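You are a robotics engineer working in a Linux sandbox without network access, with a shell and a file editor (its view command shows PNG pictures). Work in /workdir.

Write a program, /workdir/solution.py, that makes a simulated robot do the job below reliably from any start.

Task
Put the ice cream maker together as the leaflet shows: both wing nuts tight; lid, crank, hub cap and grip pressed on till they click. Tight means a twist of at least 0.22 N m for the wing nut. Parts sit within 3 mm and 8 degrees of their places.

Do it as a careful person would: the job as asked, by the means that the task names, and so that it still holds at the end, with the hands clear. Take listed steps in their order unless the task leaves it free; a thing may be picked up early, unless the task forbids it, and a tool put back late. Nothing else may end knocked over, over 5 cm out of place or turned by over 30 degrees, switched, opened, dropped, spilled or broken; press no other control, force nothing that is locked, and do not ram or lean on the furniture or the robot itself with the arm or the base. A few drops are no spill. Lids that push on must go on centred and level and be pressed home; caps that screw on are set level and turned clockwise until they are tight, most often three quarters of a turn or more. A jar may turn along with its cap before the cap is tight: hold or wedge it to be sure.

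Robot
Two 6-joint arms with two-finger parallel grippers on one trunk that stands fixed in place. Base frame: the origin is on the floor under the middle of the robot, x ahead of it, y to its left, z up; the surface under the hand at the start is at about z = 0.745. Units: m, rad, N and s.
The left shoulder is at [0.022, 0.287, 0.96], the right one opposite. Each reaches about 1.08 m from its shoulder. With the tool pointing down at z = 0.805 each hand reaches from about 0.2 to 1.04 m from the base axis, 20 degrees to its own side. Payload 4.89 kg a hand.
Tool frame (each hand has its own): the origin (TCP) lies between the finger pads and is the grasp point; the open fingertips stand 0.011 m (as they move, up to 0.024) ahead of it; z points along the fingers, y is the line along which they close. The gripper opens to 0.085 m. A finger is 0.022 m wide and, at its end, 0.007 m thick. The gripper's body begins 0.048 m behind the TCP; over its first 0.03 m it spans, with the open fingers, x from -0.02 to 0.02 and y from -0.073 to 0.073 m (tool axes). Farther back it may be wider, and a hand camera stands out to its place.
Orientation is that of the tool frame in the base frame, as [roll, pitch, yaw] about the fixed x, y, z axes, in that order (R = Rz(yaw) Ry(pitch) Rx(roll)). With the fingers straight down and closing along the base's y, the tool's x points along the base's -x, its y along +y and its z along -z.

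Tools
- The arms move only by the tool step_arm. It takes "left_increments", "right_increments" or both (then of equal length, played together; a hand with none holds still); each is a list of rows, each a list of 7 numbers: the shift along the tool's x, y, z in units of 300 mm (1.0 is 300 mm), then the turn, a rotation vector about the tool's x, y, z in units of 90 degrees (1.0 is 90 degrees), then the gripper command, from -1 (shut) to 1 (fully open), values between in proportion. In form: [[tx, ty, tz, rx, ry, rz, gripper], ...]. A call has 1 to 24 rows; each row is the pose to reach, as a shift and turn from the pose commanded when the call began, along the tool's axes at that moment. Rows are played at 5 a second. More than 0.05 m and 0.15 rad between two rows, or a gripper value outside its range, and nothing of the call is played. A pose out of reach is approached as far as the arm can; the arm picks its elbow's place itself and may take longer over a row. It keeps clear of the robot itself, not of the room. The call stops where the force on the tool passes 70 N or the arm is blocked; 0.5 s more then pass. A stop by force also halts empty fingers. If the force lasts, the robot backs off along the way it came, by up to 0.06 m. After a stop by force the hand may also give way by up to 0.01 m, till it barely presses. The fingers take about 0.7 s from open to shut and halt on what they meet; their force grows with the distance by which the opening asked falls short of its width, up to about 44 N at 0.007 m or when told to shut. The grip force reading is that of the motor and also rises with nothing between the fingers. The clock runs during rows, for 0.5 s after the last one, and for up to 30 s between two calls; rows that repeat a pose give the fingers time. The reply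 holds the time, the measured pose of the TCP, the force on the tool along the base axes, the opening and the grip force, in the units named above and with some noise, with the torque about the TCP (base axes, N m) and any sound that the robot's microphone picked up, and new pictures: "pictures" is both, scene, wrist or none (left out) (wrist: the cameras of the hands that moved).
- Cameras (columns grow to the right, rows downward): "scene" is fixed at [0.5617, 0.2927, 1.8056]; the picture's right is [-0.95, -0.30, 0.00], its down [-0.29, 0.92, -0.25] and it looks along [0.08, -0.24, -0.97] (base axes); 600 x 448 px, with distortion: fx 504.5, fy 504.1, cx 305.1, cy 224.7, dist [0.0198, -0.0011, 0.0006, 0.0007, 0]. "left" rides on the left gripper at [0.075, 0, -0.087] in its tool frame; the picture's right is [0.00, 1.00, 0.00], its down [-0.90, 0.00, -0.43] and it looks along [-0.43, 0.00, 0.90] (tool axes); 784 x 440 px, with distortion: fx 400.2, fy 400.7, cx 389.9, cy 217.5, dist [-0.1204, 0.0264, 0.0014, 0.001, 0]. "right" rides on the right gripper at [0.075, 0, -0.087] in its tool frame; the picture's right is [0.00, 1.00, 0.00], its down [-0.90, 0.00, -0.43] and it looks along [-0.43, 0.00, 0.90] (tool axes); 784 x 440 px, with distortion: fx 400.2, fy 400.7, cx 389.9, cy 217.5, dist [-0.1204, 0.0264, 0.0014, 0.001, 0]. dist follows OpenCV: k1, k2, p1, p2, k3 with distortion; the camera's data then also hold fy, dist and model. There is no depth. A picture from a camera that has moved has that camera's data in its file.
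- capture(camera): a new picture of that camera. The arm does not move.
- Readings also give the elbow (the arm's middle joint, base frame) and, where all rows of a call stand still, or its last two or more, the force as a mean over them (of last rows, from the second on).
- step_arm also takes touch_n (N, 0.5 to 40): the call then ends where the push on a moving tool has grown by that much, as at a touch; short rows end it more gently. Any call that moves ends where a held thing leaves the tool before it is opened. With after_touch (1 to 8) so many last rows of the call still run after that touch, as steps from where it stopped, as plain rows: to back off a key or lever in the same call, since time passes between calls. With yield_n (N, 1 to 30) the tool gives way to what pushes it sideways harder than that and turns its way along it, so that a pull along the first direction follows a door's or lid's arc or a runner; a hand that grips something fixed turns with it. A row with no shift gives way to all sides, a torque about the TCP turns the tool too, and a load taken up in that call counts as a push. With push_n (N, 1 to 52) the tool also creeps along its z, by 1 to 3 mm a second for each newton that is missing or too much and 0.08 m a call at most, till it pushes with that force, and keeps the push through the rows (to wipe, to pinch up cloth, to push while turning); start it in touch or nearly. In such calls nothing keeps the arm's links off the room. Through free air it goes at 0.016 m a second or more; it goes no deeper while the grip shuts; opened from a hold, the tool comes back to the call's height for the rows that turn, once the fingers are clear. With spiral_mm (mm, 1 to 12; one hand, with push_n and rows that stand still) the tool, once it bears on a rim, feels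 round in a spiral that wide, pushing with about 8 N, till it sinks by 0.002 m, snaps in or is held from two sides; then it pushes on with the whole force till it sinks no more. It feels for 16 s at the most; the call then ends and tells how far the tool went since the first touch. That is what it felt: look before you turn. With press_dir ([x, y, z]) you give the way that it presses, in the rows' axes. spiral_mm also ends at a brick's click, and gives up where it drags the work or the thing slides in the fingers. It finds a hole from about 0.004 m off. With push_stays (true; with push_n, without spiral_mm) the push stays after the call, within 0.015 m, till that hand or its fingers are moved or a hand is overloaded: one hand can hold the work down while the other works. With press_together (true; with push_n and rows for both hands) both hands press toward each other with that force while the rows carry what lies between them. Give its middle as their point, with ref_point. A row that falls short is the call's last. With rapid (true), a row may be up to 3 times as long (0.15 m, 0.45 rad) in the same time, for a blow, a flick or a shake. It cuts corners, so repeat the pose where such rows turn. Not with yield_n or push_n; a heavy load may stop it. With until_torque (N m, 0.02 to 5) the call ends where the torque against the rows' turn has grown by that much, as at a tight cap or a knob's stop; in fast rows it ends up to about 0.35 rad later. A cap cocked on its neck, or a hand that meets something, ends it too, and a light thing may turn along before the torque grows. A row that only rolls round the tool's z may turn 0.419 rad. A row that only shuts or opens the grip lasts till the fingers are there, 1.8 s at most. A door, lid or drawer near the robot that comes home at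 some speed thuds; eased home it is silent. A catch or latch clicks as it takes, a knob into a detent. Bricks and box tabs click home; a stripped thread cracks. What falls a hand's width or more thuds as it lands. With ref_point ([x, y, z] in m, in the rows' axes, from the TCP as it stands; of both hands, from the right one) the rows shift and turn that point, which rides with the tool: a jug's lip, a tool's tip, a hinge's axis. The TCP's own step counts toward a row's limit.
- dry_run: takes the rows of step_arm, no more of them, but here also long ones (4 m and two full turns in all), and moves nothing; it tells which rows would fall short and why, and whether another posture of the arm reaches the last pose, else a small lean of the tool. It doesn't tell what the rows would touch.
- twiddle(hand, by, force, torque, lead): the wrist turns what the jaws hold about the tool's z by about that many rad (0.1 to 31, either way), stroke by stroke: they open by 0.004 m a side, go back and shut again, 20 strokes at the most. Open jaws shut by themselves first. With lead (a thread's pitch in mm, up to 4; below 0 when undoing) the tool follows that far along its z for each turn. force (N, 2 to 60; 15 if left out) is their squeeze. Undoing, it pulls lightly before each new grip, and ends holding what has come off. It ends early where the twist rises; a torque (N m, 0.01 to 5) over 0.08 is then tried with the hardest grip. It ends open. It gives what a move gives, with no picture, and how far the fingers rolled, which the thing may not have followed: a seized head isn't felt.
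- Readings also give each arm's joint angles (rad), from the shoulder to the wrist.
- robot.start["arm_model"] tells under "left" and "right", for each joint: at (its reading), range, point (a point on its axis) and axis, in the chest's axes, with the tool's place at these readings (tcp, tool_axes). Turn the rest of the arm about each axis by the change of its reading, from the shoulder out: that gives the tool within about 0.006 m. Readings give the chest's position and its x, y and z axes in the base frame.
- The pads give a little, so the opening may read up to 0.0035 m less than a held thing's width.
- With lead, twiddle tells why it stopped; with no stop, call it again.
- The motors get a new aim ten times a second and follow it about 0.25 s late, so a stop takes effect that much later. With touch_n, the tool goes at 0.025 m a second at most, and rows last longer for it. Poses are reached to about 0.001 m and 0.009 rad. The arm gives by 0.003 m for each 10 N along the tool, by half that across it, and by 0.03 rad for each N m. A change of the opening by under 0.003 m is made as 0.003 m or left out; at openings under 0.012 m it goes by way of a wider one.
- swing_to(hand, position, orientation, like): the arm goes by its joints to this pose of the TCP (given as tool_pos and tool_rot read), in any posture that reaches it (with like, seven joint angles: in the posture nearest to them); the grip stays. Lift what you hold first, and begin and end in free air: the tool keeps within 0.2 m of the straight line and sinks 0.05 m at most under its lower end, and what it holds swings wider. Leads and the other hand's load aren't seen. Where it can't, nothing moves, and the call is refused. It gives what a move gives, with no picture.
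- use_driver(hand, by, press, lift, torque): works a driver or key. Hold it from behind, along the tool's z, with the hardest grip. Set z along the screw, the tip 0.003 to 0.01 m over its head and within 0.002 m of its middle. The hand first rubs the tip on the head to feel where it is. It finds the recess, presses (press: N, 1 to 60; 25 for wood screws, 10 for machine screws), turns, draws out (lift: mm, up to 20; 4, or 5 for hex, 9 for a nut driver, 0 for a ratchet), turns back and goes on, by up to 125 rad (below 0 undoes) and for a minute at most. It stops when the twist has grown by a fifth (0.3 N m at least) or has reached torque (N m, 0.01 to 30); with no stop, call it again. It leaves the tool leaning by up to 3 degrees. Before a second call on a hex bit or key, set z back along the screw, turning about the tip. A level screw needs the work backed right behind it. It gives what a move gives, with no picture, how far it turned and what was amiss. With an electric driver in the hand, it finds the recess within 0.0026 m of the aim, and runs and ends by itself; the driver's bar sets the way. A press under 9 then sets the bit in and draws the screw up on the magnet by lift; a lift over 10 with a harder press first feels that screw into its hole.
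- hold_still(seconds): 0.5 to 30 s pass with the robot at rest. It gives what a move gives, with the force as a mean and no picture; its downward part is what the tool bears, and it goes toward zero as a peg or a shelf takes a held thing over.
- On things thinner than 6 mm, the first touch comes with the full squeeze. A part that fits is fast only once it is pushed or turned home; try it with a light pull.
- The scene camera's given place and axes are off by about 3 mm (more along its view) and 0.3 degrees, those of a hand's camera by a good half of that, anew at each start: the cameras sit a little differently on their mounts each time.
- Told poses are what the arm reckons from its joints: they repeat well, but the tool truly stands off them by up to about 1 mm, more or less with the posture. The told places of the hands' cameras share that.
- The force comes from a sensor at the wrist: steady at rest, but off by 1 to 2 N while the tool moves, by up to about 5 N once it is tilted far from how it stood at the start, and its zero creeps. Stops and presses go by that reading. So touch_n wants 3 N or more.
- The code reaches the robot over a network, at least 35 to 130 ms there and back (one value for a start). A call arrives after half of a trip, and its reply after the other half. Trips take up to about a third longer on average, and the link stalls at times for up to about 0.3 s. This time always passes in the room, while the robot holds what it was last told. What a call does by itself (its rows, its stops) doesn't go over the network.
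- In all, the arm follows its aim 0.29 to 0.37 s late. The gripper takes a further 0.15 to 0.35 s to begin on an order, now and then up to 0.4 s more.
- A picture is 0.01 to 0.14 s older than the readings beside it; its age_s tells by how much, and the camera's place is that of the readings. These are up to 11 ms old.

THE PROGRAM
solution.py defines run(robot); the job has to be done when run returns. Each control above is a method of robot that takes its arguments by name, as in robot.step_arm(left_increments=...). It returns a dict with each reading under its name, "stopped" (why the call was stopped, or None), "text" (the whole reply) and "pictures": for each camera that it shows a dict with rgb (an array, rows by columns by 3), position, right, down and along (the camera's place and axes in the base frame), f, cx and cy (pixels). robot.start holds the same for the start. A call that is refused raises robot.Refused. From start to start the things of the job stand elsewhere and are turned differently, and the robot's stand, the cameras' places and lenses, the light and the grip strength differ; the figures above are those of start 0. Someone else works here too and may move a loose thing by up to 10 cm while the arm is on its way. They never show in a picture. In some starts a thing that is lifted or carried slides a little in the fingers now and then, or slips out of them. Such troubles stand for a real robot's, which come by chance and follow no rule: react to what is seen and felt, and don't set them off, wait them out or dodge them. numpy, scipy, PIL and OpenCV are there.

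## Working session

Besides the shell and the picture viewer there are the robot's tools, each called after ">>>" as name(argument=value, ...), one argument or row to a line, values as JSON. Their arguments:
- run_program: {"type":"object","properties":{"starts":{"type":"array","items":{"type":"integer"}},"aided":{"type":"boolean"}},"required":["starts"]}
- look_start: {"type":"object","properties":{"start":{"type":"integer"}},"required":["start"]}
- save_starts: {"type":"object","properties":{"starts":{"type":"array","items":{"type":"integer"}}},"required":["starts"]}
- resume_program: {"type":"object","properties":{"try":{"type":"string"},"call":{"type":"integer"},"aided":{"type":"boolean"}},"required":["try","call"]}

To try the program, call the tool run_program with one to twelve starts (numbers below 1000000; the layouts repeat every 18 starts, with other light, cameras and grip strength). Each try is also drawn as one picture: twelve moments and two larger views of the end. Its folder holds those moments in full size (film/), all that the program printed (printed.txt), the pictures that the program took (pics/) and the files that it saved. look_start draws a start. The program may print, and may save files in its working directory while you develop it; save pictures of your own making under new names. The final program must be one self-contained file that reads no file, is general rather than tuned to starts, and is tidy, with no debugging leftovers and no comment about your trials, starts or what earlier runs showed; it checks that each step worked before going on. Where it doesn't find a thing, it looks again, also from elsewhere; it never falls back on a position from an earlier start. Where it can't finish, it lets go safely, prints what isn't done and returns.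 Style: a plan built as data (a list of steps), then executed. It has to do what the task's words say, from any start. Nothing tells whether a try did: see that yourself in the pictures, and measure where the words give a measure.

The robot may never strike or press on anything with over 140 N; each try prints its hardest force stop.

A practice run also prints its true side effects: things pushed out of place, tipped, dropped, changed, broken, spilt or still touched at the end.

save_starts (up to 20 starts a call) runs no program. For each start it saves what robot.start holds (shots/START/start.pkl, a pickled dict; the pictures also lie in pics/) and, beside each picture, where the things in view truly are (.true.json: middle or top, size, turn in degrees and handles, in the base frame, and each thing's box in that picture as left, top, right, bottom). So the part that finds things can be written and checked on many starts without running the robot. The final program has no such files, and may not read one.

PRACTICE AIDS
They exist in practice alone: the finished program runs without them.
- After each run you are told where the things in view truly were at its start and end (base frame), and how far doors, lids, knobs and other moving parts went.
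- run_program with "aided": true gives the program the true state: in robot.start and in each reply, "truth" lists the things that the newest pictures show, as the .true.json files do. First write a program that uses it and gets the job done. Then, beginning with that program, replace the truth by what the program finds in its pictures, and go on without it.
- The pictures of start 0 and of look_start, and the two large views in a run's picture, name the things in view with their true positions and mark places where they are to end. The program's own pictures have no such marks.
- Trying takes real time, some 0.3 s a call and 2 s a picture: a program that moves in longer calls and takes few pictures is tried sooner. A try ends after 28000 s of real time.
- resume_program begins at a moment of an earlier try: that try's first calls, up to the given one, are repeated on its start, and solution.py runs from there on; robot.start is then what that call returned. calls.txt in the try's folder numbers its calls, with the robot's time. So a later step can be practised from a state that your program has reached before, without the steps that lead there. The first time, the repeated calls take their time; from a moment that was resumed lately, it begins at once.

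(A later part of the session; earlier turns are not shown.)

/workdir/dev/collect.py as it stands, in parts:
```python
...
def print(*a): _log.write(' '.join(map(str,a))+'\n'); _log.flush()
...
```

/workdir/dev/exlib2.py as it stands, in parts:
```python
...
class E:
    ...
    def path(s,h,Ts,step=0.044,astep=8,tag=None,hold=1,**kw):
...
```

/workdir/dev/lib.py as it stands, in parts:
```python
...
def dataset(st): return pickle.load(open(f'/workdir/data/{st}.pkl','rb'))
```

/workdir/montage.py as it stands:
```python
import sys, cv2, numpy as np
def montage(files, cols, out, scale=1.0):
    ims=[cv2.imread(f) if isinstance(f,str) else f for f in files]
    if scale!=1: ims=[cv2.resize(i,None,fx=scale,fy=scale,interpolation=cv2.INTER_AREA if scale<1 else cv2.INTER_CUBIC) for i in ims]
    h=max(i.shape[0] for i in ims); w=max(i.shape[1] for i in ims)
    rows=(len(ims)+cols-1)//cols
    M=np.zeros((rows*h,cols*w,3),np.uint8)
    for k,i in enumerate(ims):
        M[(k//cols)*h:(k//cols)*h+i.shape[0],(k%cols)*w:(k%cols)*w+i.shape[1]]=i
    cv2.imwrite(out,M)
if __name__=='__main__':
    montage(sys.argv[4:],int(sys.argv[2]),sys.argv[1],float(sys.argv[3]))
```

```bash
cd /workdir; cat src/c_vision.py
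```

```text
# ---------------------------------------------------------------- vision

def camera_pose(picture):
    left, _, right = np.linalg.svd(np.array([picture["right"], picture["down"], picture["along"]]).T)
    return pose(left @ right, picture["position"])


class View:
    """A picture, where it was taken from, and what rode in front of the camera."""

    def __init__(self, picture, eye, riders=()):
        self.rgb, self.eye, self.riders = picture["rgb"], eye, list(riders)
        self.focal = np.array([picture["f"], picture.get("fy", picture["f"])])
        self.centre = np.array([picture["cx"], picture["cy"]])
        self.dist = picture.get("dist", np.zeros(5))
        self.size = np.array(self.rgb.shape[1::-1])
        smooth = cv2.GaussianBlur(np.float32(self.rgb), (0, 0), 0.7)
        level = cv2.GaussianBlur(smooth, (0, 0), 5) + 25
        self.slopes = [cv2.Scharr(smooth, -1, dx, 1 - dx) / (32 * level) for dx in (1, 0)]

    def moved(self, by):
        out = copy.copy(self)
        out.eye, out.riders = by @ self.eye, [(shape, by @ at) for shape, at in self.riders]
        return out

    def project(self, points):
        p = (points - self.eye[:3, 3]) @ self.eye[:3, :3]
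        x, y = np.clip(np.moveaxis(p[..., :2] / np.maximum(p[..., 2:], 1e-3), -1, 0), -2, 2)
        k1, k2, p1, p2, k3 = self.dist
        r = x * x + y * y
        return np.stack([x * k + 2 * p1 * x * y + p2 * (r + 2 * x * x),
                         y * k + 2 * p2 * x * y + p1 * (r + 2 * y * y)], -1) * self.focal + self.centre

    def frames(self, pixels, border=3):
        return ((pixels > border) & (pixels < self.size - 1 - border)).all(-1)

    def sees(self, points, bodies=()):
        """Which of the points lie in the picture with nothing before them."""
        seen = self.frames(self.project(points))
        if seen.any():
            seen[seen] = unhidden(points[seen], self.eye[:3, 3], self.riders + list(bodies))
        return seen


def unhidden(points, eye, bodies, depth=-0.2 * MM):
    """Whether the lines from the points to the eye keep out of the bodies."""
    free = np.ones(len(points), bool)
    for shape, at in bodies:
        start = carry(inv(at), points)
        line = carry(inv(at), eye[None]) - start
        line[line == 0] = 1e-9
        ends = np.sort([(shape.low - start) / line, (shape.high - start) / line], 0)
        enter, leave = np.maximum(ends[0].max(1), 0), np.minimum(ends[1].min(1), 1)
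        ask = free & (enter < leave)
        if ask.any():
            count = int(np.clip(((leave - enter) * norm(line))[ask].max() / (1.5 * MM), 4, 60))
            shares = enter[ask, None] + (leave - enter)[ask, None] * (np.arange(count) + 0.5) / count
            probes = start[ask, None] + shares[..., None] * line[ask, None]
            free[ask] = shape.distance(probes.reshape(-1, 3)).reshape(shares.shape).min(1) > depth
    return free


class Contour:
    """Points on the edges that a posed shape should show in a view."""

    def __init__(self, shape, at, view, bodies=None, most=260):
        edges = shape.edges
        eye = carry(inv(at), view.eye[None, :3, 3])
        rays = unit(eye - edges[:, 0])
        facing = np.einsum("nij,nj->ni", edges[:, 2:4], rays) > 0
        rim = (facing[:, 0] != facing[:, 1]) & (edges[:, 4, 1] > 0)
        keep = rim | (facing.all(1) & (edges[:, 4, 0] > 0))
        edges, rays, rim = edges[keep], rays[keep], rim[keep]
        across = np.cross(rays, edges[:, 1])
        summed = np.cumsum(norm(across))
        count = min(most, len(edges))
        picks = np.searchsorted(summed, (np.arange(count) + 0.5) * summed[-1] / count)
        edges, across, rim = edges[picks], unit(across[picks]), rim[picks]
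        outward = unit(edges[:, 2] + edges[:, 3])
        across *= np.where(np.sum(across * outward, 1) < 0, -1, 1)[:, None]
        probes = edges[:, 0] + 0.4 * MM * outward
        seen = unhidden(probes, eye[0], [(shape, np.eye(4))])
        self.whole = seen.sum()
        if bodies is not None:
            seen[seen] = view.sees(carry(at, probes[seen]), bodies)
        self.points, self.across = carry(at, edges[seen, 0]), across[seen] @ at[:3, :3].T
        self.rim = rim[seen]
        self.pixels = view.project(self.points)
        along = unit(view.project(self.points + 1e-4 * np.cross(self.across, unit(self.points - view.eye[:3, 3])))
                     - self.pixels)
        self.normals = along[:, ::-1] * (1, -1)
        self.scale = np.sum((view.project(self.points + 1e-4 * self.across) - self.pixels) * self.normals, 1) / 1e-4
        self.normals *= np.sign(self.scale)[:, None]
        self.scale = np.abs(self.scale)
        self.weight = self.scale * summed[-1] / count * np.where(self.rim, 1, 0.6)

    def find_edges(self, view, reach):
        """Where edges cross each point's normal within reach (pixels), and how clear they are."""
        steps = np.arange(-np.ceil(reach) - 1, np.ceil(reach) + 2)
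        where = np.float32(self.pixels[:, None] + steps[:, None] * self.normals[:, None])
        gx, gy = (cv2.remap(slope, where, None, cv2.INTER_LINEAR) for slope in view.slopes)
        nx, ny = self.normals.T[:, :, None, None]
        slope, astray = norm(gx * nx + gy * ny), norm(gx * ny - gy * nx)[:, 1:-1]
        before, here, after = slope[:, :-2], slope[:, 1:-1], slope[:, 2:]
        peak = (here > before) & (here >= after)
        offsets = steps[1:-1] + peak * (after - before) / np.where(peak, 2 * (2 * here - before - after), 1)
        return offsets, peak * clearness(here, astray)


def clearness(slope, astray):
    """How surely a slope across an edge, with another along it, is that edge."""
    square = slope ** 2 + 1e-9
    return square / (square + FAINT ** 2) * (square / (square + astray ** 2)) ** 4


FAINT = 0.045  # relative change of colour per pixel that makes half an edge


@dataclass
class Fit:
    pose: np.ndarray
    shares: list  # for each view, the share of the expected edges that it shows
    seen: list  # for each view, the share of the shape that is in sight
    evidence: float

    @property
    def share(self):
        return np.average(self.shares, weights=np.add(self.seen, 1e-6))


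def judge(shape, at, views, bodies=(), blur=0.9):
    shares, seen, evidence = [], [], 0
    for view in views:
        contour = Contour(shape, at, view, bodies)
        seen.append(len(contour.points) / max(contour.whole, 1))
        if len(contour.points) < 5:
            shares.append(0.0)
            continue
        offsets, clear = contour.find_edges(view, 3)
        hits = (clear * np.exp(-0.5 * (offsets / blur) ** 2)).max(1)
        shares.append(np.average(hits, weights=contour.weight))
        evidence += contour.weight @ (hits - 0.2)
    return Fit(at, shares, seen, evidence)


def refine(shape, start, views, bodies=(), give=(20, 20, 20, 30, 30, 30), axes=None, blurs=(4, 2.5, 1.5, 1, 0.8)):
    """Move a posed shape till its edges lie on those in the pictures.

    give is how far it may be off: mm along and degrees about the given axes.
    """
    axes = shift(carry(start, shape.middle[None])) if axes is None else axes
    give = np.r_[np.array(give[:3]) * MM, np.radians(give[3:])]
    at = start
    for blur in blurs:
        rows, offsets, clear, weight = [], [], [], []
        for view in views:
            contour = Contour(shape, at, view, bodies)
            if len(contour.points) >= 5:
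                across, arms = contour.across @ axes[:3, :3], carry(inv(axes), contour.points)
                rows.append(np.c_[across, np.cross(arms, across)] * contour.scale[:, None])
                found = contour.find_edges(view, 2.5 * blur + 1)
                offsets.append(found[0])
                clear.append(found[1])
                weight.append(contour.weight)
        if not rows:
            break
        rows, offsets, clear, weight = map(np.concatenate, (rows, offsets, clear, weight))
        so_far = inv(axes) @ at @ inv(start) @ axes
        so_far, step = np.r_[so_far[:3, 3], rotvec(so_far)], np.zeros(6)
        for _ in range(5):
            likely = clear * np.exp(-0.5 * ((offsets - (rows @ step)[:, None]) / blur) ** 2)
            total = likely.sum(1) + 1e-9
            trust = weight * total / (total + 0.25) / (3 * blur ** 2)
            aims = (likely * offsets).sum(1) / total
            step = np.linalg.solve(rows.T @ (rows * trust[:, None]) + np.diag(give ** -2.0),
                                   rows.T @ (aims * trust) - so_far / give ** 2)
        at = axes @ pose(Rotation.from_rotvec(step[3:]).as_matrix(), step[:3]) @ inv(axes) @ at
    return judge(shape, at, views, bodies)
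```

```bash
cd /workdir; cat src/e_arm.py
```

```text
# ---------------------------------------------------------------- arms

DOWN = pose(np.diag([-1.0, 1, -1]))
UPPER_ARM, FOREARM, WRIST, WRIST_ASIDE, TOOL_LENGTH = 0.425, 0.392, 0.1, 0.134, 0.242
WIDE_OPEN = 0.085
MOST_ROLL = 2.97


class Trouble(Exception):
    """A step didn't go as it should."""


@functools.lru_cache(maxsize=None)
def gripper_skin(width_mm):
    """Points on the gripper in the tool frame, and the extra room that each needs."""
    pieces = [carry(at, shape.skin) for shape, at in gripper(width_mm * MM)] + [HOUSING.skin]
    room = [np.full(len(points), extra * MM) for points, extra in zip(pieces, (0, 0, 1.5, 1.5, 4, 4))]
    return np.vstack(pieces), np.concatenate(room)


class Hand:
    """One arm with its gripper and camera."""

    def __init__(self, robot, side, room, latest):
        self.robot, self.side, self.room, self.latest = robot, side, room, latest
        self.sign = 1 if side == "left" else -1
        self.base = np.add(latest["chest position"], robot.start["arm_model"][side]["point"][0])
        self.jaw = 1.0
        self.load = None  # the thing that it holds
        self.held_at = np.eye(4)  # the pose of that thing in the tool frame
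        self.lens = View(robot.start["pictures"][side], CAMERA)

    # ---- readings

    @property
    def tool(self):
        turned = Rotation.from_euler("xyz", self.latest[self.side + "_tool_rot"])
        return pose(turned.as_matrix(), self.latest[self.side + "_tool_pos"])

    @property
    def width(self):
        return float(np.clip(self.latest[self.side + "_gripper_width"], 0, WIDE_OPEN))

    @property
    def force(self):
        return np.array(self.latest[self.side + "_ft_force"])

    @property
    def torque(self):
        return np.array(self.latest[self.side + "_ft_torque"])

    # ---- where the arm can go

    def posture(self, tools):
        """For a stack of tool poses: in reach or not, the wrist's roll, its zero, points along the links."""
        x, z = tools[:, :3, 0], tools[:, :3, 2]
        wrist = tools[:, :3, 3] - TOOL_LENGTH * z - self.base
        aside = np.minimum(WRIST_ASIDE / np.maximum(norm(wrist[:, :2]), 1e-6), 1)
        waist = np.arctan2(wrist[:, 1], wrist[:, 0]) + self.sign * np.arcsin(aside)
        out = np.c_[np.cos(waist), np.sin(waist), 0 * waist]
        left = np.cross(Z, out)
        zero = unit(np.cross(left, z))
        knee = wrist + WRIST * zero
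        ahead, up = np.sum(knee * out, 1), knee[:, 2]
        cosine = (ahead ** 2 + up ** 2 - UPPER_ARM ** 2 - FOREARM ** 2) / (2 * UPPER_ARM * FOREARM)
        bend = np.arccos(np.clip(cosine, -1, 1))
        lean = np.arctan2(ahead, up) - np.arctan2(FOREARM * np.sin(bend), UPPER_ARM + FOREARM * np.cos(bend))
        roll = np.arctan2(np.sum(np.cross(zero, x) * z, 1), np.sum(zero * x, 1))
        good = ((bend > 0.3) & (bend < 2.6) & (ahead > 0.15) & (np.abs(roll) < MOST_ROLL)
                & (np.abs(np.sum(z * left, 1)) < 0.9))
        elbow = UPPER_ARM * (np.sin(lean)[:, None] * out + np.cos(lean)[:, None] * Z)
        across = self.sign * WRIST_ASIDE * left
        links = [wrist + k * z for k in (0.04, 0, -0.03)] + [knee + k * across for k in (-0.2, 0.2, 0.6)]
        links += [knee + across + k * (elbow - knee - across) for k in np.linspace(0, 1, 8)]
        return good, roll, zero, np.stack(links, 1) + self.base

    def reaches(self, *tools):
        return bool(self.posture(np.array(tools))[0].all())

    def clearance(self, tools, width=None, skip=(), load=None):
        """For each tool pose, how far arm, gripper and load keep from the table and the things on it."""
        tools = np.array(tools)
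        points, extra = gripper_skin(round(self.width / MM if width is None else width / MM))
        if load is None and self.load:
            load = self.load.shape, self.held_at
        if load:
            skin = carry(load[1], load[0].skin[::len(load[0].skin) // 500 + 1])
            points, extra = np.vstack([points, skin]), np.r_[extra, np.zeros(len(skin))]
        near = (self.room.distance(carry(tools, points), skip) - extra).min(1)
        return np.minimum(near, self.room.distance(self.posture(tools)[3], skip, far=0.1).min(1) - 0.06)

    def way(self, start, goal, spacing=0.046, turning=0.135):
        """Poses from start to goal: a straight line, with the wrist's roll kept inside its range."""
        shares = np.linspace(0, 1, 41)[:, None]
        out = np.tile(np.eye(4), (len(shares), 1, 1))
        out[:, :3, 3] = start[:3, 3] + shares * (goal[:3, 3] - start[:3, 3])
        out[:, :3, 2] = z = unit(start[:3, 2] + shares * (goal[:3, 2] - start[:3, 2]))
        first, last = self.posture(np.array([start, goal]))[1]
        roll, zero = first + shares * (last - first), self.posture(out)[2]
        out[:, :3, 0] = np.cos(roll) * zero + np.sin(roll) * np.cross(z, zero)
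        out[:, :3, 1] = np.cross(z, out[:, :3, 0])
        turns = norm(rotvec(np.swapaxes(out[:-1, :3, :3], 1, 2) @ out[1:, :3, :3]))
        effort = np.r_[0, np.cumsum(np.maximum(gap(start, goal)[0] / 40 / spacing, turns / turning) + 1e-9)]
        marks = np.interp(np.linspace(0, effort[-1], int(np.ceil(effort[-1])) + 1)[1:], effort, np.arange(41))
        return np.array([blend(out[min(int(m), 39)], out[min(int(m), 39) + 1], m - min(int(m), 39))[0] for m in marks])

    def raised(self, tool, height):
        """The pose lifted to a height, and drawn in as far as the arm needs for that."""
        tool = shift(0, 0, max(0, height - tool[2, 3])) @ tool
        inward = unit((self.base - tool[:3, 3]) * (1, 1, 0))
        for back in np.arange(0, 0.2, 0.02):
            if self.reaches(shift(back * inward) @ tool):
                return shift(back * inward) @ tool
        return tool

    def route(self, goal, margin=0.025):
        """The lowest way up, over and down to a pose that keeps clear of things."""
        start, best, most = self.tool, None, 1.5 * MM
        for height in [0, *np.arange(min(start[2, 3], goal[2, 3]) + 0.03, 1.22, 0.03)]:
            stops = [start, self.raised(start, height), self.raised(goal, height), goal]
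            legs = [self.way(a, b, 0.02, 0.12) for a, b in zip(stops, stops[1:])]
            if not self.posture(np.concatenate(legs[1:])[1:])[0].all():
                continue
            over = self.clearance(legs[1]).min()
            if over > most and min(self.clearance(leg).min() for leg in legs[::2]) > MM:
                best, most = stops, over
                if over > margin:
                    break
        if best is None:
            raise Trouble(f"the {self.side} arm finds no clear way")
        return np.concatenate([self.way(a, b) for a, b in zip(best, best[1:]) if a is best[0] or max(gap(a, b)) > 1e-6])

    # ---- moving

    def send(self, steps, **options):
        """Play steps (shift in m, turn in rad, in the tool's axes); tells why it stopped, if it did."""
        rows = [[*np.divide(step[:3], 0.3), *np.divide(step[3:], np.pi / 2), self.jaw] for step in steps]
        reply = self.robot.step_arm(**{self.side + "_increments": np.array(rows).tolist()}, **options)
        self.latest.clear()
        self.latest.update(reply)
        return reply["stopped"]

    def play(self, tools, **options):
        tools = np.concatenate([tools, tools[-1:]])
        for part in np.array_split(tools, -(-len(tools) // 22)):
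            steps = inv(self.tool) @ part
            stopped = self.send(np.c_[steps[:, :3, 3], rotvec(steps)], **options)
            if stopped:
                return stopped
        return None

    def slide(self, goal, speed=0.15, **options):
        """Go straight to a pose close by."""
        length, degrees = gap(self.tool, goal)
        count = int(np.ceil(max(length / speed * 5, degrees / 7, 1)))
        return self.play(blend(self.tool, goal, np.arange(1, count + 1) / count), **options)

    def travel(self, goal, exact=False):
        stopped = self.play(self.route(goal))
        if stopped or gap(self.tool, goal)[0] > 0.01:
            raise Trouble(f"the {self.side} hand didn't get there: {stopped}")
        if exact:
            self.settle(goal)

    def settle(self, goal):
        for _ in range(2):
            length, degrees = gap(self.tool, goal)
            if length > 0.6 * MM or degrees > 0.6:
                self.slide(goal)

    def grip(self, width):
        self.jaw = float(np.clip(2 * width / WIDE_OPEN - 1, -1, 1))
        self.send(np.zeros((1, 6)))

    def park(self):
        self.travel(shift(0.5, 0.52 * self.sign, 1.08) @ DOWN)

    # ---- looking

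    def lens_at(self, tool, picture=None):
        """The camera's view with the tool at this pose: of a picture, or just to see what would be in sight."""
        view = View(picture, self.lens.eye) if picture else copy.copy(self.lens)
        view.riders = gripper(self.width) + ([(self.load.shape, self.held_at)] if self.load else [])
        return view.moved(tool)

    def look(self):
        picture = self.robot.capture(camera=self.side)["pictures"][self.side]
        return self.lens_at(camera_pose(picture) @ inv(CAMERA), picture)

    def calibrate(self, views):
        """Find the camera's true place from where its pictures show the open fingers."""
        pads = Shape(*[Solid(PAD, depth=(-7.3, 0), at=at @ UPRIGHT, step=1) for _, at in fingers(WIDE_OPEN)])
        own = [view.moved(self.lens.eye @ inv(view.eye)) for view in views]
        for view in own:
            view.riders = []
        seen = refine(pads, np.eye(4), own, give=(2, 2, 2, 0.01, 0.01, 0.01), blurs=(6, 4, 2.5, 1.5, 1, 0.8))
        change = inv(self.lens.eye) @ inv(seen.pose) @ self.lens.eye
        for view in [*views, self.lens]:
            view.eye = view.eye @ change

    def viewpoints(self, marks, distance, count, skip=(), facing=None, avoid=()):
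        """Tool poses that show the marked points from several sides."""
        middle = marks.mean(0)
        facing = heading(-self.tool[:3, 0]) if facing is None else facing
        outward = heading(middle - self.base)
        tools, costs = [], []
        for yaw, lean, (right, down, worse), far in itertools.product(
                (0, 30, -30, 60, -60, 90, -90, 135, -135, 180), (0, 20, 40),
                ((0.6, -0.05, 0), (-0.6, -0.05, 0), (0, -0.3, 0.3), (0, 0, 0.4), (0.6, -0.3, 0.3), (-0.6, -0.3, 0.3)),
                (1, 1.3, 1.7, 2.2)):
            turned = turn(Z, outward) @ turn(Y, -lean) @ turn(Z, facing + yaw - outward) @ DOWN
            target = carry(turned @ self.lens.eye, far * distance * unit([[right, down, 1]]))[0]
            tools.append(shift(middle - target) @ turned)
            costs.append(abs(yaw) / 90 + lean / 40 + worse + 3 * np.log(far))
        tools = np.array(tools)
        costs = np.where(self.posture(tools)[0], costs, np.inf)
        sides = unit((tools @ self.lens.eye)[:, :3, 3] - middle)
        costs += 8 * np.maximum(0, 0.65 - sides[:, 2])
        bodies, chosen = self.room.bodies(skip), []
        taken = [unit(view.eye[:3, 3] - middle) for view in avoid]
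        while len(chosen) < count:
            alike = sum(np.maximum(0, 35 - np.degrees(np.arccos(np.clip(sides @ side, -1, 1)))) / 8 for side in taken)
            k = np.argmin(costs + alike)
            if np.isinf(costs[k]):
                break
            costs[k] = np.inf
            if self.lens_at(tools[k]).sees(marks, bodies).mean() > 0.85 and self.clearance([tools[k]])[0] > 0.02:
                chosen.append(tools[k])
                taken.append(sides[k])
        if not chosen:
            raise Trouble(f"the {self.side} camera can't get a view of it")
        return min(itertools.permutations(chosen), key=lambda order: sum(
            gap(a, b)[0] + gap(a, b)[1] / 200 for a, b in zip((self.tool, *order), order)))

    def look_round(self, marks, distance, count, **more):
        views = []
        for tool in self.viewpoints(marks, distance, count, **more):
            self.travel(tool)
            views.append(self.look())
        return views
```

```bash
cd /workdir; cat dev/lib.py dev/collect.py dev/fake.py
```

```text
"""load the program's modules into one namespace, plus tools for looking at fits"""
import sys,pickle,glob,json,time,os
sys.path.insert(0,'/workdir')
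for _f in sorted(glob.glob('/workdir/src/[a-z]_*.py')): exec(compile(open(_f).read(),_f,'exec'))
from montage import montage
np.set_printoptions(precision=4,suppress=True,linewidth=170)
def eye_of(p):
    U,_,V=np.linalg.svd(np.array([p['right'],p['down'],p['along']]).T); return pose(U@V,p['position'])
def view_of(p,w=0.085,hand=True):
    e=eye_of(p); T=e@inv(CAMERA)
    return View(p,e,[(s,T@a) for s,a in gripper(w)] if hand else [])
def overlay(view,items,size=500,bodies=(),pad=1.25,centre=None,rad=None):
    s,a=items[0]; c=carry(a,s.middle[None]) if centre is None else np.array([centre]); px=view.project(c)[0]
    r=(s.radius if rad is None else rad)*pad*view.focal[0]/max(0.03,((c[0]-view.eye[:3,3])@view.eye[:3,2])); k=size/2/r
    M=np.array([[k,0,size/2-k*px[0]],[0,k,size/2-k*px[1]]])
    im=cv2.warpAffine(view.rgb[:,:,::-1].copy(),M,(size,size),flags=cv2.INTER_CUBIC)
    for (s,a),col in zip(items,[(0,255,0),(255,0,255),(255,255,0)]*5):
        C=Contour(s,a,view,bodies,most=400)
        for p,rim in zip(C.pixels,C.rim):
            q=M@np.r_[p,1]; cv2.circle(im,(int(q[0]*16),int(q[1]*16)),14,col if rim else (255,128,0),-1,cv2.LINE_AA,4)
    return im[::-1,::-1].copy()
SH={'ice cream maker tub':TUB,'cream can':CAN,'dasher':DASHER,'freezer bridge':BRIDGE,'shaft bushing':BUSHING,'cream can lid':LID,'wing nut':NUT,'freezer crank':CRANK,'hub cap':CAP,'crank grip':GRIP,'second ice cream maker parts board':RAIL_BOARD,'first ice cream maker parts board':PEG_BOARD,'ice cream maker leaflet':LEAFLET}
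def true_pose(t):
    s=SH[t['name']]; R=turn(Z,t['yaw'])
    if t['tilt']>60: R=R@turn(X,t['tilt'])
    return shift(t['centre'])@R@shift(-s.middle)
def desc(s,a): return f"c={np.round(carry(a,s.middle[None])[0],4)} yaw={heading(a[:3,0]):.1f} tilt={tilt(a):.1f}"
def dview(p,eye,w=0.085):
    T=eye_of(p)@inv(CAMERA)
    return View(p,eye,[(s,T@a) for s,a in gripper(w)])
def dataset(st): return pickle.load(open(f'/workdir/data/{st}.pkl','rb'))
import pickle
_log=open('log.txt','w')
def print(*a): _log.write(' '.join(map(str,a))+'\n'); _log.flush()
TABLE=0.745
SH={'ice cream maker tub':TUB,'cream can':CAN,'dasher':DASHER,'freezer bridge':BRIDGE,'shaft bushing':BUSHING,'cream can lid':LID,'wing nut':NUT,'freezer crank':CRANK,'hub cap':CAP,'crank grip':GRIP,'second ice cream maker parts board':RAIL_BOARD,'first ice cream maker parts board':PEG_BOARD,'ice cream maker leaflet':LEAFLET}
def true_pose(t):
    s=SH[t['name']]; R=turn(Z,t['yaw'])
    if t['tilt']>60: R=R@turn(X,t['tilt'])
    return shift(t['centre'])@R@shift(-s.middle)
class Room:
    def __init__(s): s.things={}
    def bodies(s,skip=()): return [v for k,v in s.things.items() if k not in skip]
    def distance(s,points,skip=(),far=0.05): return np.minimum(points[...,2]-TABLE,distance_to(s.bodies(skip),points,far))
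class Spy:
    def __init__(s,r): s.r=r; s.truth={}; s.start=r.start; s.note(r.start); s.pics=[]
    def note(s,rep):
        for t in rep.get('truth') or []:
            key=t['name']
            if key=='wing nut':
                for k in('wing nut','wing nut 2'):
                    key=k
                    if k not in s.truth or norm(np.subtract(s.truth[k]['centre'],t['centre']))<0.005: break
            s.truth[key]=t
    def step_arm(s,**k):
        s.last=s.r.step_arm(**k); return s.last
    def capture(s,**k):
        r=s.r.capture(**k); s.note(r); s.pics.append(dict(r['pictures'][k['camera']],read={a:b for a,b in s.last.items() if '_tool_' in a or 'joint angles' in a})); return r
def run(robot):
    robot=Spy(robot); room=Room(); latest=dict(robot.start)
    hands={h:Hand(robot,h,room,latest) for h in('left','right')}
    data={'survey':{},'close':{}}
    for h,hand in hands.items():
        views=[]
        for x in (0.46,0.64,0.82):
            hand.travel(shift(x,0.02+0.27*hand.sign,1.08)@DOWN); views.append(hand.look())
        hand.calibrate(views); hand.park()
        data['survey'][h]=[(p,v.eye) for p,v in zip(robot.pics[-3:],views)]
        print(h,'mount',(hand.lens.eye[:3,3]-CAMERA[:3,3])/MM,latest['time_s'])
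    robot.capture(camera='scene'); data['scene']=robot.pics[-1]
    room.things={k:(SH[t['name']],true_pose(t)) for k,t in robot.truth.items() if t['name'] in SH and 'leaflet' not in k}
    ty=robot.truth['ice cream maker tub']['centre'][1]
    for h,hand in hands.items():
        for k,t in list(robot.truth.items()):
            if 'board' in k or k not in room.things or (t['centre'][1]>=ty)!=(h=='left'): continue
            s,a=room.things[k]; c=np.array(t['centre'])
            marks=carry(a,s.hull[::len(s.hull)//24+1]); marks=marks-marks.mean(0)+c; marks[:,2]=np.maximum(marks[:,2],0.76)
            try:
                views=hand.look_round(marks,0.16+s.radius,3,skip=[k],facing=heading(c-hand.base))
                data['close'][k]=(h,[(p,v.eye) for p,v in zip(robot.pics[-len(views):],views)])
                print(k,latest['time_s'],[np.round(v.eye[:3,3]-c,2).tolist() for v in views])
            except Trouble as e: print(k,'TROUBLE',e)
        hand.park()
    data['truth']=robot.truth
    pickle.dump(data,open('data.pkl','wb'))
"""a stand-in robot that only follows the rows, to try the planning offline"""
from lib import *
class Fake:
    class Refused(Exception): pass
    def __init__(s,st):
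        s.start=pickle.load(open(f'/workdir/shots/{st}/start.pkl','rb'))
        s.start['truth']=[t for f in glob.glob(f'/workdir/shots/{st}/pics/*.true.json') for t in json.load(open(f))['things']]
        s.r={k:v for k,v in s.start.items() if k not in('pictures','truth')}; s.calls=0
    def T(s,h): return pose(Rotation.from_euler('xyz',s.r[h+'_tool_rot']).as_matrix(),s.r[h+'_tool_pos'])
    def step_arm(s,**k):
        for h in('left','right'):
            rows=k.get(h+'_increments')
            if rows:
                assert len(rows)<=24; T=s.T(h); prev=np.eye(4)
                for r in rows:
                    D=pose(Rotation.from_rotvec(np.array(r[3:6])*np.pi/2).as_matrix(),np.array(r[:3])*0.3)
                    d,a=gap(prev,D); assert d<0.05 and a<8.59,(d,a); prev=D
                T=T@D; s.r[h+'_tool_pos']=T[:3,3]; s.r[h+'_tool_rot']=Rotation.from_matrix(T[:3,:3]).as_euler('xyz')
                s.r[h+'_gripper_width']=(rows[-1][6]+1)*0.0425
                s.r['time_s']=round(s.r['time_s']+0.2*len(rows)+0.6,1); s.calls+=1
        return dict(s.r)
    def capture(s,camera):
        p=dict(s.start['pictures'][camera])
        if camera!='scene':
            e=s.T(camera)@CAMERA; p.update(position=e[:3,3],right=e[:3,0],down=e[:3,1],along=e[:3,2])
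        return {'pictures':{camera:p}}
```

```bash
cd /workdir; cat montage.py; cat dev/exlib2.py dev/e7.py dev/t2.py; ls runs; cat > /tmp/p.py <<'E'
import sys; sys.path.insert(0,'/workdir/dev')
from lib import *
d=dataset(23)
for k,t in d['truth'].items(): print(k,t)
print({k:(v if k!='rgb' else v.shape) for k,v in d['scene'].items()})
E
python /tmp/p.py
```

```text
import sys, cv2, numpy as np
def montage(files, cols, out, scale=1.0):
    ims=[cv2.imread(f) if isinstance(f,str) else f for f in files]
    if scale!=1: ims=[cv2.resize(i,None,fx=scale,fy=scale,interpolation=cv2.INTER_AREA if scale<1 else cv2.INTER_CUBIC) for i in ims]
    h=max(i.shape[0] for i in ims); w=max(i.shape[1] for i in ims)
    rows=(len(ims)+cols-1)//cols
    M=np.zeros((rows*h,cols*w,3),np.uint8)
    for k,i in enumerate(ims):
        M[(k//cols)*h:(k//cols)*h+i.shape[0],(k%cols)*w:(k%cols)*w+i.shape[1]]=i
    cv2.imwrite(out,M)
if __name__=='__main__':
    montage(sys.argv[4:],int(sys.argv[2]),sys.argv[1],float(sys.argv[3]))
import pickle
np.set_printoptions(precision=4, suppress=True, linewidth=160)
DOWN=pose(np.diag([-1.,1,-1]))
CAM=pose(np.array([[0,1,0],[-0.9022,0,-0.4315],[-0.4315,0,0.9022]]).T,[0.075,0,-0.087])
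def tip(w): return np.sqrt(0.0575**2-(w/2-0.0057)**2)-0.033
def look(eye,target,down=(1,0,0)):
    a=unit(np.array(target)-eye); d=np.array(down,float); d=unit(d-a*(a@d)); r=np.cross(d,a)
    return pose(np.array([r,d,a]).T,eye)@inv(CAM)
def dn(p,yaw=0): return shift(p)@turn(Z,yaw)@DOWN
class E:
    def __init__(s,robot):
        s.r=robot; s.last=robot.start
        if 'left_tool_pos' not in s.last: s.last=robot.hold_still(seconds=0.5)
        s.g={h:(-1. if s.last[h+'_finger_force']>10 else min(1,s.last[h+'_gripper_width']/0.0425-1)) for h in('left','right')}
    def pose(s,h): return pose(Rotation.from_euler('xyz',s.last[h+'_tool_rot']).as_matrix(),s.last[h+'_tool_pos'])
    def log(s,h,tag):
        L=s.last
        extra={k:v for k,v in L.items() if not k.startswith(('left_','right_','chest','left joints','right joints','stopped')) and k not in('text','pictures','time_s','truth','stopped')}
        print(f"{tag:10s} t={L['time_s']} p={L[h+'_tool_pos']} F={L[h+'_ft_force']} M={L[h+'_ft_torque']} w={L[h+'_gripper_width']} g={L[h+'_finger_force']}",(L['stopped'] or '')[:110],extra or '')
    def path(s,h,Ts,step=0.044,astep=8,tag=None,hold=1,**kw):
        P=[]; a=s.pose(h)
        for b in Ts:
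            d,an=gap(a,b); n=max(1,int(np.ceil(max(d/step,an/astep))))
            P+=list(blend(a,b,np.arange(1,n+1)/n)); a=b
        P+=[a]*hold
        while P:
            D=inv(s.pose(h))@np.array(P[:24]); P=P[24:]
            rows=np.c_[D[:,:3,3]/0.3,rotvec(D)/(np.pi/2),np.full(len(D),s.g[h])]
            s.last=s.r.step_arm(**{h+'_increments':rows.tolist()},**kw)
            if s.last['stopped']: break
        if tag or s.last['stopped']: s.log(h,tag or 'move')
    def move(s,h,T,**kw): s.path(h,[T],**kw)
    def rel(s,h,d,**kw): s.move(h,shift(d)@s.pose(h),**kw)
    def over(s,h,T,z=1.03,**kw):
        a=s.pose(h).copy(); b=T.copy(); a[2,3]=max(z,a[2,3]); b[2,3]=max(z,b[2,3]); s.path(h,[a,b,T],**kw)
    def grip(s,h,w):
        s.g[h]=float(np.clip(w/0.0425-1,-1,1))
        s.last=s.r.step_arm(**{h+'_increments':[[0,0,0,0,0,0,s.g[h]]]}); s.log(h,'grip')
    def push(s,h,n,rows=10,**kw):
        s.last=s.r.step_arm(**{h+'_increments':[[0,0,0,0,0,0,s.g[h]]]*rows},push_n=n,**kw); s.log(h,f'push{n}')
    def snap(s,cam,name):
        r=s.r.capture(camera=cam); p=r['pictures'][cam]
        pickle.dump({'pic':p,'truth':r.get('truth'),'read':{k:v for k,v in s.last.items() if k not in('pictures','truth')}},open(f'{name}.pkl','wb'))
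        cv2.imwrite(f'{name}.png',p['rgb'][:,:,::-1]); return r
    def truth(s,name,cam='scene'):
        r=s.r.capture(camera=cam)
        l=[t for t in r['truth'] if t['name'].endswith(name)]
        print('   TRUTH',name,[(t['centre'],t['yaw'],t['tilt'],t['foot_top_z']) for t in l]); return l
    def park(s,h): s.over(h,dn([0.5,0.5 if h=='left' else -0.5,1.08]))
    def show(s,h,name,dz=0.02,d=0.17):
        o='left' if h=='right' else 'right'; sg=1 if h=='left' else -1
        c=np.array([0.6,0.08*sg,1.1])
        s.over(h,dn(c+[0,0,dz],90*sg),z=1.1); s.snap(h,name+'_own')
        eye=c+[0,-sg*d,0.0]
        s.over(o,look(eye+[0,-0.1*sg,0],c+[0,0,0.0],(0,0,1)),z=1.1)
        s.move(o,look(eye,c+[0,0,0.02],(0,0,1))); s.snap(o,name+'_a')
        s.move(h,dn(c+[0,0,dz],0)); s.snap(o,name+'_b')
        s.move(h,about(c,turn(X,-50*sg))@dn(c+[0,0,dz],45*sg)); s.snap(o,name+'_c')
        s.move(h,dn(c+[0,0,dz],0))
        s.rel(o,[0,-0.15*sg,0]); s.park(o)
def run(robot):
    x=E(robot); h='right'
    tub=np.array([0.6965,0.0955,0])
    x.rel(h,[0,0,0.06]); x.grip(h,0.035)
    for k in range(3):
        x.over(h,dn([0.701,-0.138,0.755+0.002+tip(0.018)],3),z=1.0,tag='at nut'); x.grip(h,0)
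        x.rel(h,[0,0,0.02],step=0.01,tag='lift')
        if x.last[h+'_gripper_width']>0.01: break
        x.grip(h,0.035)
    x.show(h,'nut',0.02,0.16)
    s=tub+0.094*np.array([np.cos(np.radians(170)),np.sin(np.radians(170)),0])
    x.over(h,dn(s+[0,0,0.95],-10),z=1.05,tag='over'); x.snap(h,'nut_over')
    x.rel(h,[0,0,-0.04],step=0.003,touch_n=4,tag='nut down'); x.snap(h,'nut_touch'); x.truth('nut',h)
    def roll(deg,**kw):
        n=int(np.ceil(abs(deg)/22))
        x.last=robot.step_arm(right_increments=[[0,0,0,0,0,deg*k/n/90,x.g[h]] for k in range(1,n+1)],**kw); x.log(h,f'roll{deg}')
    roll(-150,push_n=4); x.truth('nut',h)
    roll(300,push_n=4,until_torque=0.15); x.truth('nut',h)
    x.grip(h,0.055); x.rel(h,[0,0,0.025]); x.snap(h,'nut_free'); x.truth('nut',h)
    roll(-90); x.rel(h,[0,0,-0.025]); x.grip(h,0)
    x.last=robot.twiddle(hand=h,by=12,force=20,torque=0.3,lead=1.25); x.log(h,'twiddle'); x.snap(h,'nut_tw'); x.truth('nut',h)
    x.g[h]=x.last[h+'_gripper_width']/0.0425-1
    x.grip(h,0.055)
    x.rel(h,[0,0,0.06]); x.move(h,dn(x.pose(h)[:3,3],0)); x.snap(h,'nut_in')
    # crank
    x.grip(h,0.042)
    x.over(h,dn([0.64,-0.138+0.032,0.755+0.003+tip(0.026)],-90),z=1.0,tag='at crank'); x.grip(h,0)
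    x.rel(h,[0,0,0.05],tag='lift'); x.show(h,'crank',0.02,0.17)
    x.over(h,dn(tub+[0,0,0.985],170),z=1.05,tag='over'); x.snap(h,'crank_over')
    x.rel(h,[0,0,-0.07],step=0.004,touch_n=5,tag='crank down'); x.snap(h,'crank_touch'); x.truth('crank',h)
    x.push(h,45,5,spiral_mm=3); x.truth('crank',h)
    x.grip(h,0.042); x.rel(h,[0,0,0.07]); x.snap(h,'crank_in'); x.truth('crank',h)
    # cap
    x.grip(h,0.038)
    x.over(h,dn([0.59,-0.284,0.755+0.002+tip(0.022)],0),z=1.03,tag='at cap'); x.grip(h,0)
    x.rel(h,[0,0,0.02],tag='lift'); x.show(h,'cap',0.02,0.16)
    x.over(h,dn(tub+[0,0,0.985],-10),z=1.05,tag='over'); x.snap(h,'cap_over')
    x.rel(h,[0,0,-0.05],step=0.004,touch_n=5,tag='cap down'); x.snap(h,'cap_touch'); x.truth('cap',h)
    x.push(h,45,5,spiral_mm=3); x.truth('cap',h)
    x.grip(h,0.038); x.rel(h,[0,0,0.07]); x.snap(h,'cap_in'); x.truth('cap',h)
    # grip
    x.grip(h,0.042)
    a=np.array([np.cos(np.radians(226)),np.sin(np.radians(226)),0.06]); c=np.array([0.77,-0.383,0.758])+a*0.012
    side=np.cross(Z,unit(a*[1,1,0]))
    G=shift(c)@turn(side,35)@dn([0,0,0],46)@shift(0,0,-0.0155)
    print('G',G)
    x.over(h,G@shift(0,0,-0.05),z=1.03); x.move(h,G,step=0.01,touch_n=8,tag='at grip'); x.grip(h,0)
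    x.rel(h,[0,0,0.06],tag='lift'); x.snap(h,'grip_tilt')
    U=about(c,swing(a,Z))@G
    x.move(h,shift(0,0,0.06)@U,tag='turned'); x.snap(h,'grip_turned')
    x.rel(h,[0,0,-0.05],step=0.004,touch_n=4,tag='grip down'); x.grip(h,0.045); x.move(h,x.pose(h)@shift(0,0,-0.07)); x.snap(h,'grip_stands')
    t=x.truth('grip',h)[0]
    if t['tilt']<5:
        x.over(h,dn([*t['centre'][:2],0.745+0.024+tip(0.027)],0),z=0.9,tag='at grip'); x.grip(h,0)
        x.rel(h,[0,0,0.02],tag='lift'); x.show(h,'grip',0.03,0.16)
        pin=tub+0.068*np.array([np.cos(np.radians(170)),np.sin(np.radians(170)),0])
        x.over(h,dn(pin+[0,0,1.02],-10),z=1.05,tag='over'); x.snap(h,'grip_over')
        x.rel(h,[0,0,-0.06],step=0.004,touch_n=5,tag='grip down'); x.snap(h,'grip_touch'); x.truth('grip',h)
        x.push(h,45,5,spiral_mm=3); x.truth('grip',h)
        x.grip(h,0.042); x.rel(h,[0,0,0.07]); x.snap(h,'grip_in'); x.truth('grip',h)
from lib import *
# measure single circles: (r,z) of each rim, by scanning
def scan(vs,a,rs,zs,x=0,bodies=()):
    th=np.linspace(0,2*np.pi,120,endpoint=False); out=np.zeros((len(zs),len(rs)))
    for v in vs:
        for i,z in enumerate(zs):
            P=np.stack([x+rs[:,None]*np.cos(th),rs[:,None]*np.sin(th),np.full((len(rs),len(th)),z)],-1)*MM
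            px=v.project(carry(a,P)); t=unit(np.roll(px,1,1)-np.roll(px,-1,1)); n=t[...,::-1]*(1,-1)
            gx,gy=(cv2.remap(s,np.float32(px),None,cv2.INTER_LINEAR) for s in v.slopes)
            sl=norm(gx*n[...,:1]+gy*n[...,1:]); ast=norm(gx*n[...,1:]-gy*n[...,:1])
            out[i]+=(np.sqrt(sl)*clearness(sl,ast)).mean(1)
    from scipy.ndimage import maximum_filter
    pk=np.argwhere((out==maximum_filter(out,7)))
    pk=sorted(pk,key=lambda p:-out[tuple(p)])[:8]
    return [(round(float(rs[j]),1),round(float(zs[i]),1),round(float(out[i,j]/len(vs)),3)) for i,j in pk]
if __name__=='__main__':
    ds=[pickle.load(open(f,'rb')) for f in sorted(glob.glob(f'/workdir/runs/005_start2/tub1_*.pkl'))]
    vs=[view_of(d['pic']) for d in ds]
    a=shift(0.7686,0.004,0.745)@turn(Z,-110.8)
    print(scan(vs,a,np.arange(65,85,.25),np.arange(110,135,.5)))
    print(scan(vs,a,np.arange(34,66,.25),np.arange(5,40,.5)))
    print(scan(vs,a,np.arange(60,82,.25),np.arange(-5,112,1)))
    for x in(-94,94): print(scan(vs,a,np.arange(2,6,.25),np.arange(155,170,.5),x))
    ims=[]
    from meas import ortho
    for d in ds[:2]+ds[2:4]:
        ims.append(ortho(d['pic'],a@shift(0.092,0,0.140),0.025,0.000125,0.005))
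    for d in ds[:2]+ds[2:4]:
        ims.append(ortho(d['pic'],a@shift(-0.092,0,0.140),0.025,0.000125,0.005))
    montage(ims,4,'/workdir/v/a.png')
    p=pickle.load(open('/workdir/runs/007_start10/tub.pkl','rb'))['pic']
    cv2.imwrite('/workdir/v/b.png',ortho(p,shift(0.611,-0.081,0.745+0.08)@turn(Z,5)@turn(X,90),(0.12,0.09),0.00025,0.01))
002_start16
004_start15
005_start2
006_start10
007_start10
008_start5
009_start5
010_start5
011_start24
011_start25
011_start26
011_start27
012_start18
012_start19
012_start20
012_start21
012_start22
012_start23
012_start24
012_start25
012_start26
012_start27
012_start28
012_start29
013_start30
013_start31
013_start32
013_start33
013_start34
013_start35
ice cream maker tub {'name': 'ice cream maker tub', 'centre': [0.697, 0.095, 0.826], 'size': [0.216, 0.16, 0.163], 'yaw': 170.0, 'tilt': 0, 'foot_top_z': [0.745, 0.908]}
cream can {'name': 'cream can', 'centre': [0.784, 0.5, 0.807], 'size': [0.076, 0.076, 0.105], 'yaw': -4.0, 'tilt': 0, 'foot_top_z': [0.755, 0.86]}
dasher {'name': 'dasher', 'centre': [0.789, 0.321, 0.841], 'size': [0.068, 0.068, 0.172], 'yaw': 44.0, 'tilt': 0, 'foot_top_z': [0.755, 0.927]}
freezer bridge {'name': 'freezer bridge', 'centre': [0.82, -0.19, 0.769], 'size': [0.216, 0.034, 0.012], 'yaw': -90.0, 'tilt': 0, 'foot_top_z': [0.763, 0.775]}
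shaft bushing {'name': 'shaft bushing', 'centre': [0.664, 0.354, 0.765], 'size': [0.03, 0.03, 0.021], 'yaw': -113.0, 'tilt': 0, 'foot_top_z': [0.755, 0.776]}
cream can lid {'name': 'cream can lid', 'centre': [0.628, 0.529, 0.767], 'size': [0.084, 0.084, 0.024], 'yaw': 21.0, 'tilt': 0, 'foot_top_z': [0.755, 0.779]}
wing nut {'name': 'wing nut', 'centre': [0.701, -0.138, 0.765], 'size': [0.043, 0.018, 0.02], 'yaw': 170.0, 'tilt': 0, 'foot_top_z': [0.755, 0.775]}
wing nut 2 {'name': 'wing nut', 'centre': [0.776, -0.061, 0.765], 'size': [0.043, 0.018, 0.02], 'yaw': -85.0, 'tilt': 0, 'foot_top_z': [0.755, 0.775]}
freezer crank {'name': 'freezer crank', 'centre': [0.64, -0.138, 0.777], 'size': [0.09, 0.026, 0.046], 'yaw': -90.0, 'tilt': 3, 'foot_top_z': [0.751, 0.802]}
hub cap {'name': 'hub cap', 'centre': [0.59, -0.284, 0.764], 'size': [0.022, 0.022, 0.018], 'yaw': -2.0, 'tilt': 0, 'foot_top_z': [0.755, 0.773]}
crank grip {'name': 'crank grip', 'centre': [0.77, -0.383, 0.758], 'size': [0.027, 0.027, 0.05], 'yaw': 136.0, 'tilt': 86, 'foot_top_z': [0.738, 0.777]}
second ice cream maker parts board {'name': 'second ice cream maker parts board', 'centre': [0.72, -0.19, 0.759], 'size': [0.27, 0.28, 0.028], 'yaw': -90.0, 'tilt': 0, 'foot_top_z': [0.745, 0.773]}
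first ice cream maker parts board {'name': 'first ice cream maker parts board', 'centre': [0.696, 0.411, 0.756], 'size': [0.27, 0.28, 0.023], 'yaw': -90.0, 'tilt': 0, 'foot_top_z': [0.745, 0.768]}
ice cream maker leaflet {'name': 'ice cream maker leaflet', 'centre': [1.072, 0.065, 0.878], 'size': [0.42, 0.193, 0.265], 'yaw': -106.0, 'tilt': 0, 'foot_top_z': [0.745, 1.01]}
{'position': array([0.6012, 0.4599, 1.8696]), 'right': array([-0.9604, -0.2786,  0.    ]), 'down': array([-0.2673,  0.9217, -0.2809]), 'along': array([ 0.0783, -0.2698, -0.9597]), 'f': 409.7, 'cx': 305.1, 'cy': 224.7, 'fy': 409.4, 'dist': array([ 0.0198, -0.0011,  0.0006,  0.0007,  0.    ]), 'model': 'radial', 'age_s': 0.075, 'rgb': (448, 600, 3), 'read': {'left_tool_pos': [0.5001, 0.5188, 1.0803], 'left_tool_rot': [3.142, 0.001, -3.14], 'left_joint angles': [-0.522, -0.136, 0.0, 1.857, 1.723, 1.571, -0.522], 'right_tool_pos': [0.5002, -0.5195, 1.0809], 'right_tool_rot': [3.139, -0.002, -3.136], 'right_joint angles': [-0.525, -0.133, 0.0, 1.852, 1.717, 1.569, -0.531]}}
```

View /workdir/start0/pics/000_scene.png

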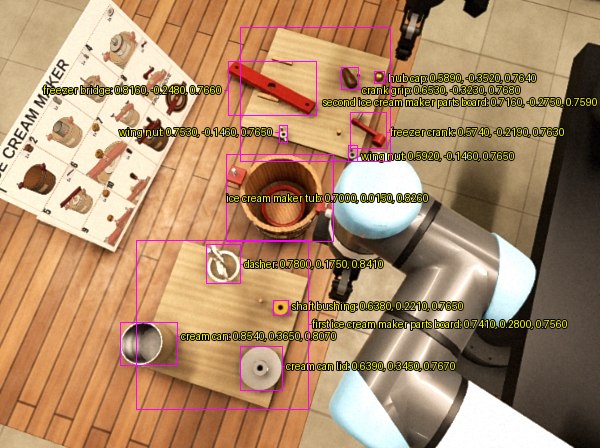

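```bash
cd /workdir; cat > /tmp/p.py <<'E'
import sys; sys.path.insert(0,'/workdir/dev')
from lib import *
ims=[]
for st in range(18,36):
    d=dataset(st); ims.append(d['scene']['rgb'][:,:,::-1].copy()); print(st,d['scene']['position'],d['scene']['f'])
montage(ims[:9],3,'v/a.png',0.85); montage(ims[9:],3,'v/b.png',0.85)
E
python /tmp/p.py
```

```text
18 [ 0.4931 -0.0994  1.8274] 402.9
19 [0.4569 0.3182 1.8867] 485.0
20 [0.546  0.2732 1.8267] 455.1
21 [0.4944 0.0439 1.8814] 547.0
22 [ 0.6723 -0.7275  1.5962] 421.9
23 [0.6012 0.4599 1.8696] 409.7
24 [0.5292 0.3544 1.8236] 478.8
25 [ 0.3049 -0.1005  2.1704] 603.0
26 [-0.0071  0.8321  2.3048] 603.0
27 [ 0.5817 -0.1686  1.8373] 426.1
28 [ 0.2135 -0.1142  2.203 ] 603.0
29 [ 0.5667 -0.251   1.8356] 429.0
30 [ 0.4511 -0.0078  1.8466] 498.1
31 [0.4498 0.2392 1.8429] 517.9
32 [0.4228 0.0051 1.857 ] 495.0
33 [0.2059 0.0815 1.857 ] 497.7
34 [0.5376 0.1333 1.8817] 521.4
35 [0.5248 0.1941 1.8232] 457.7
```

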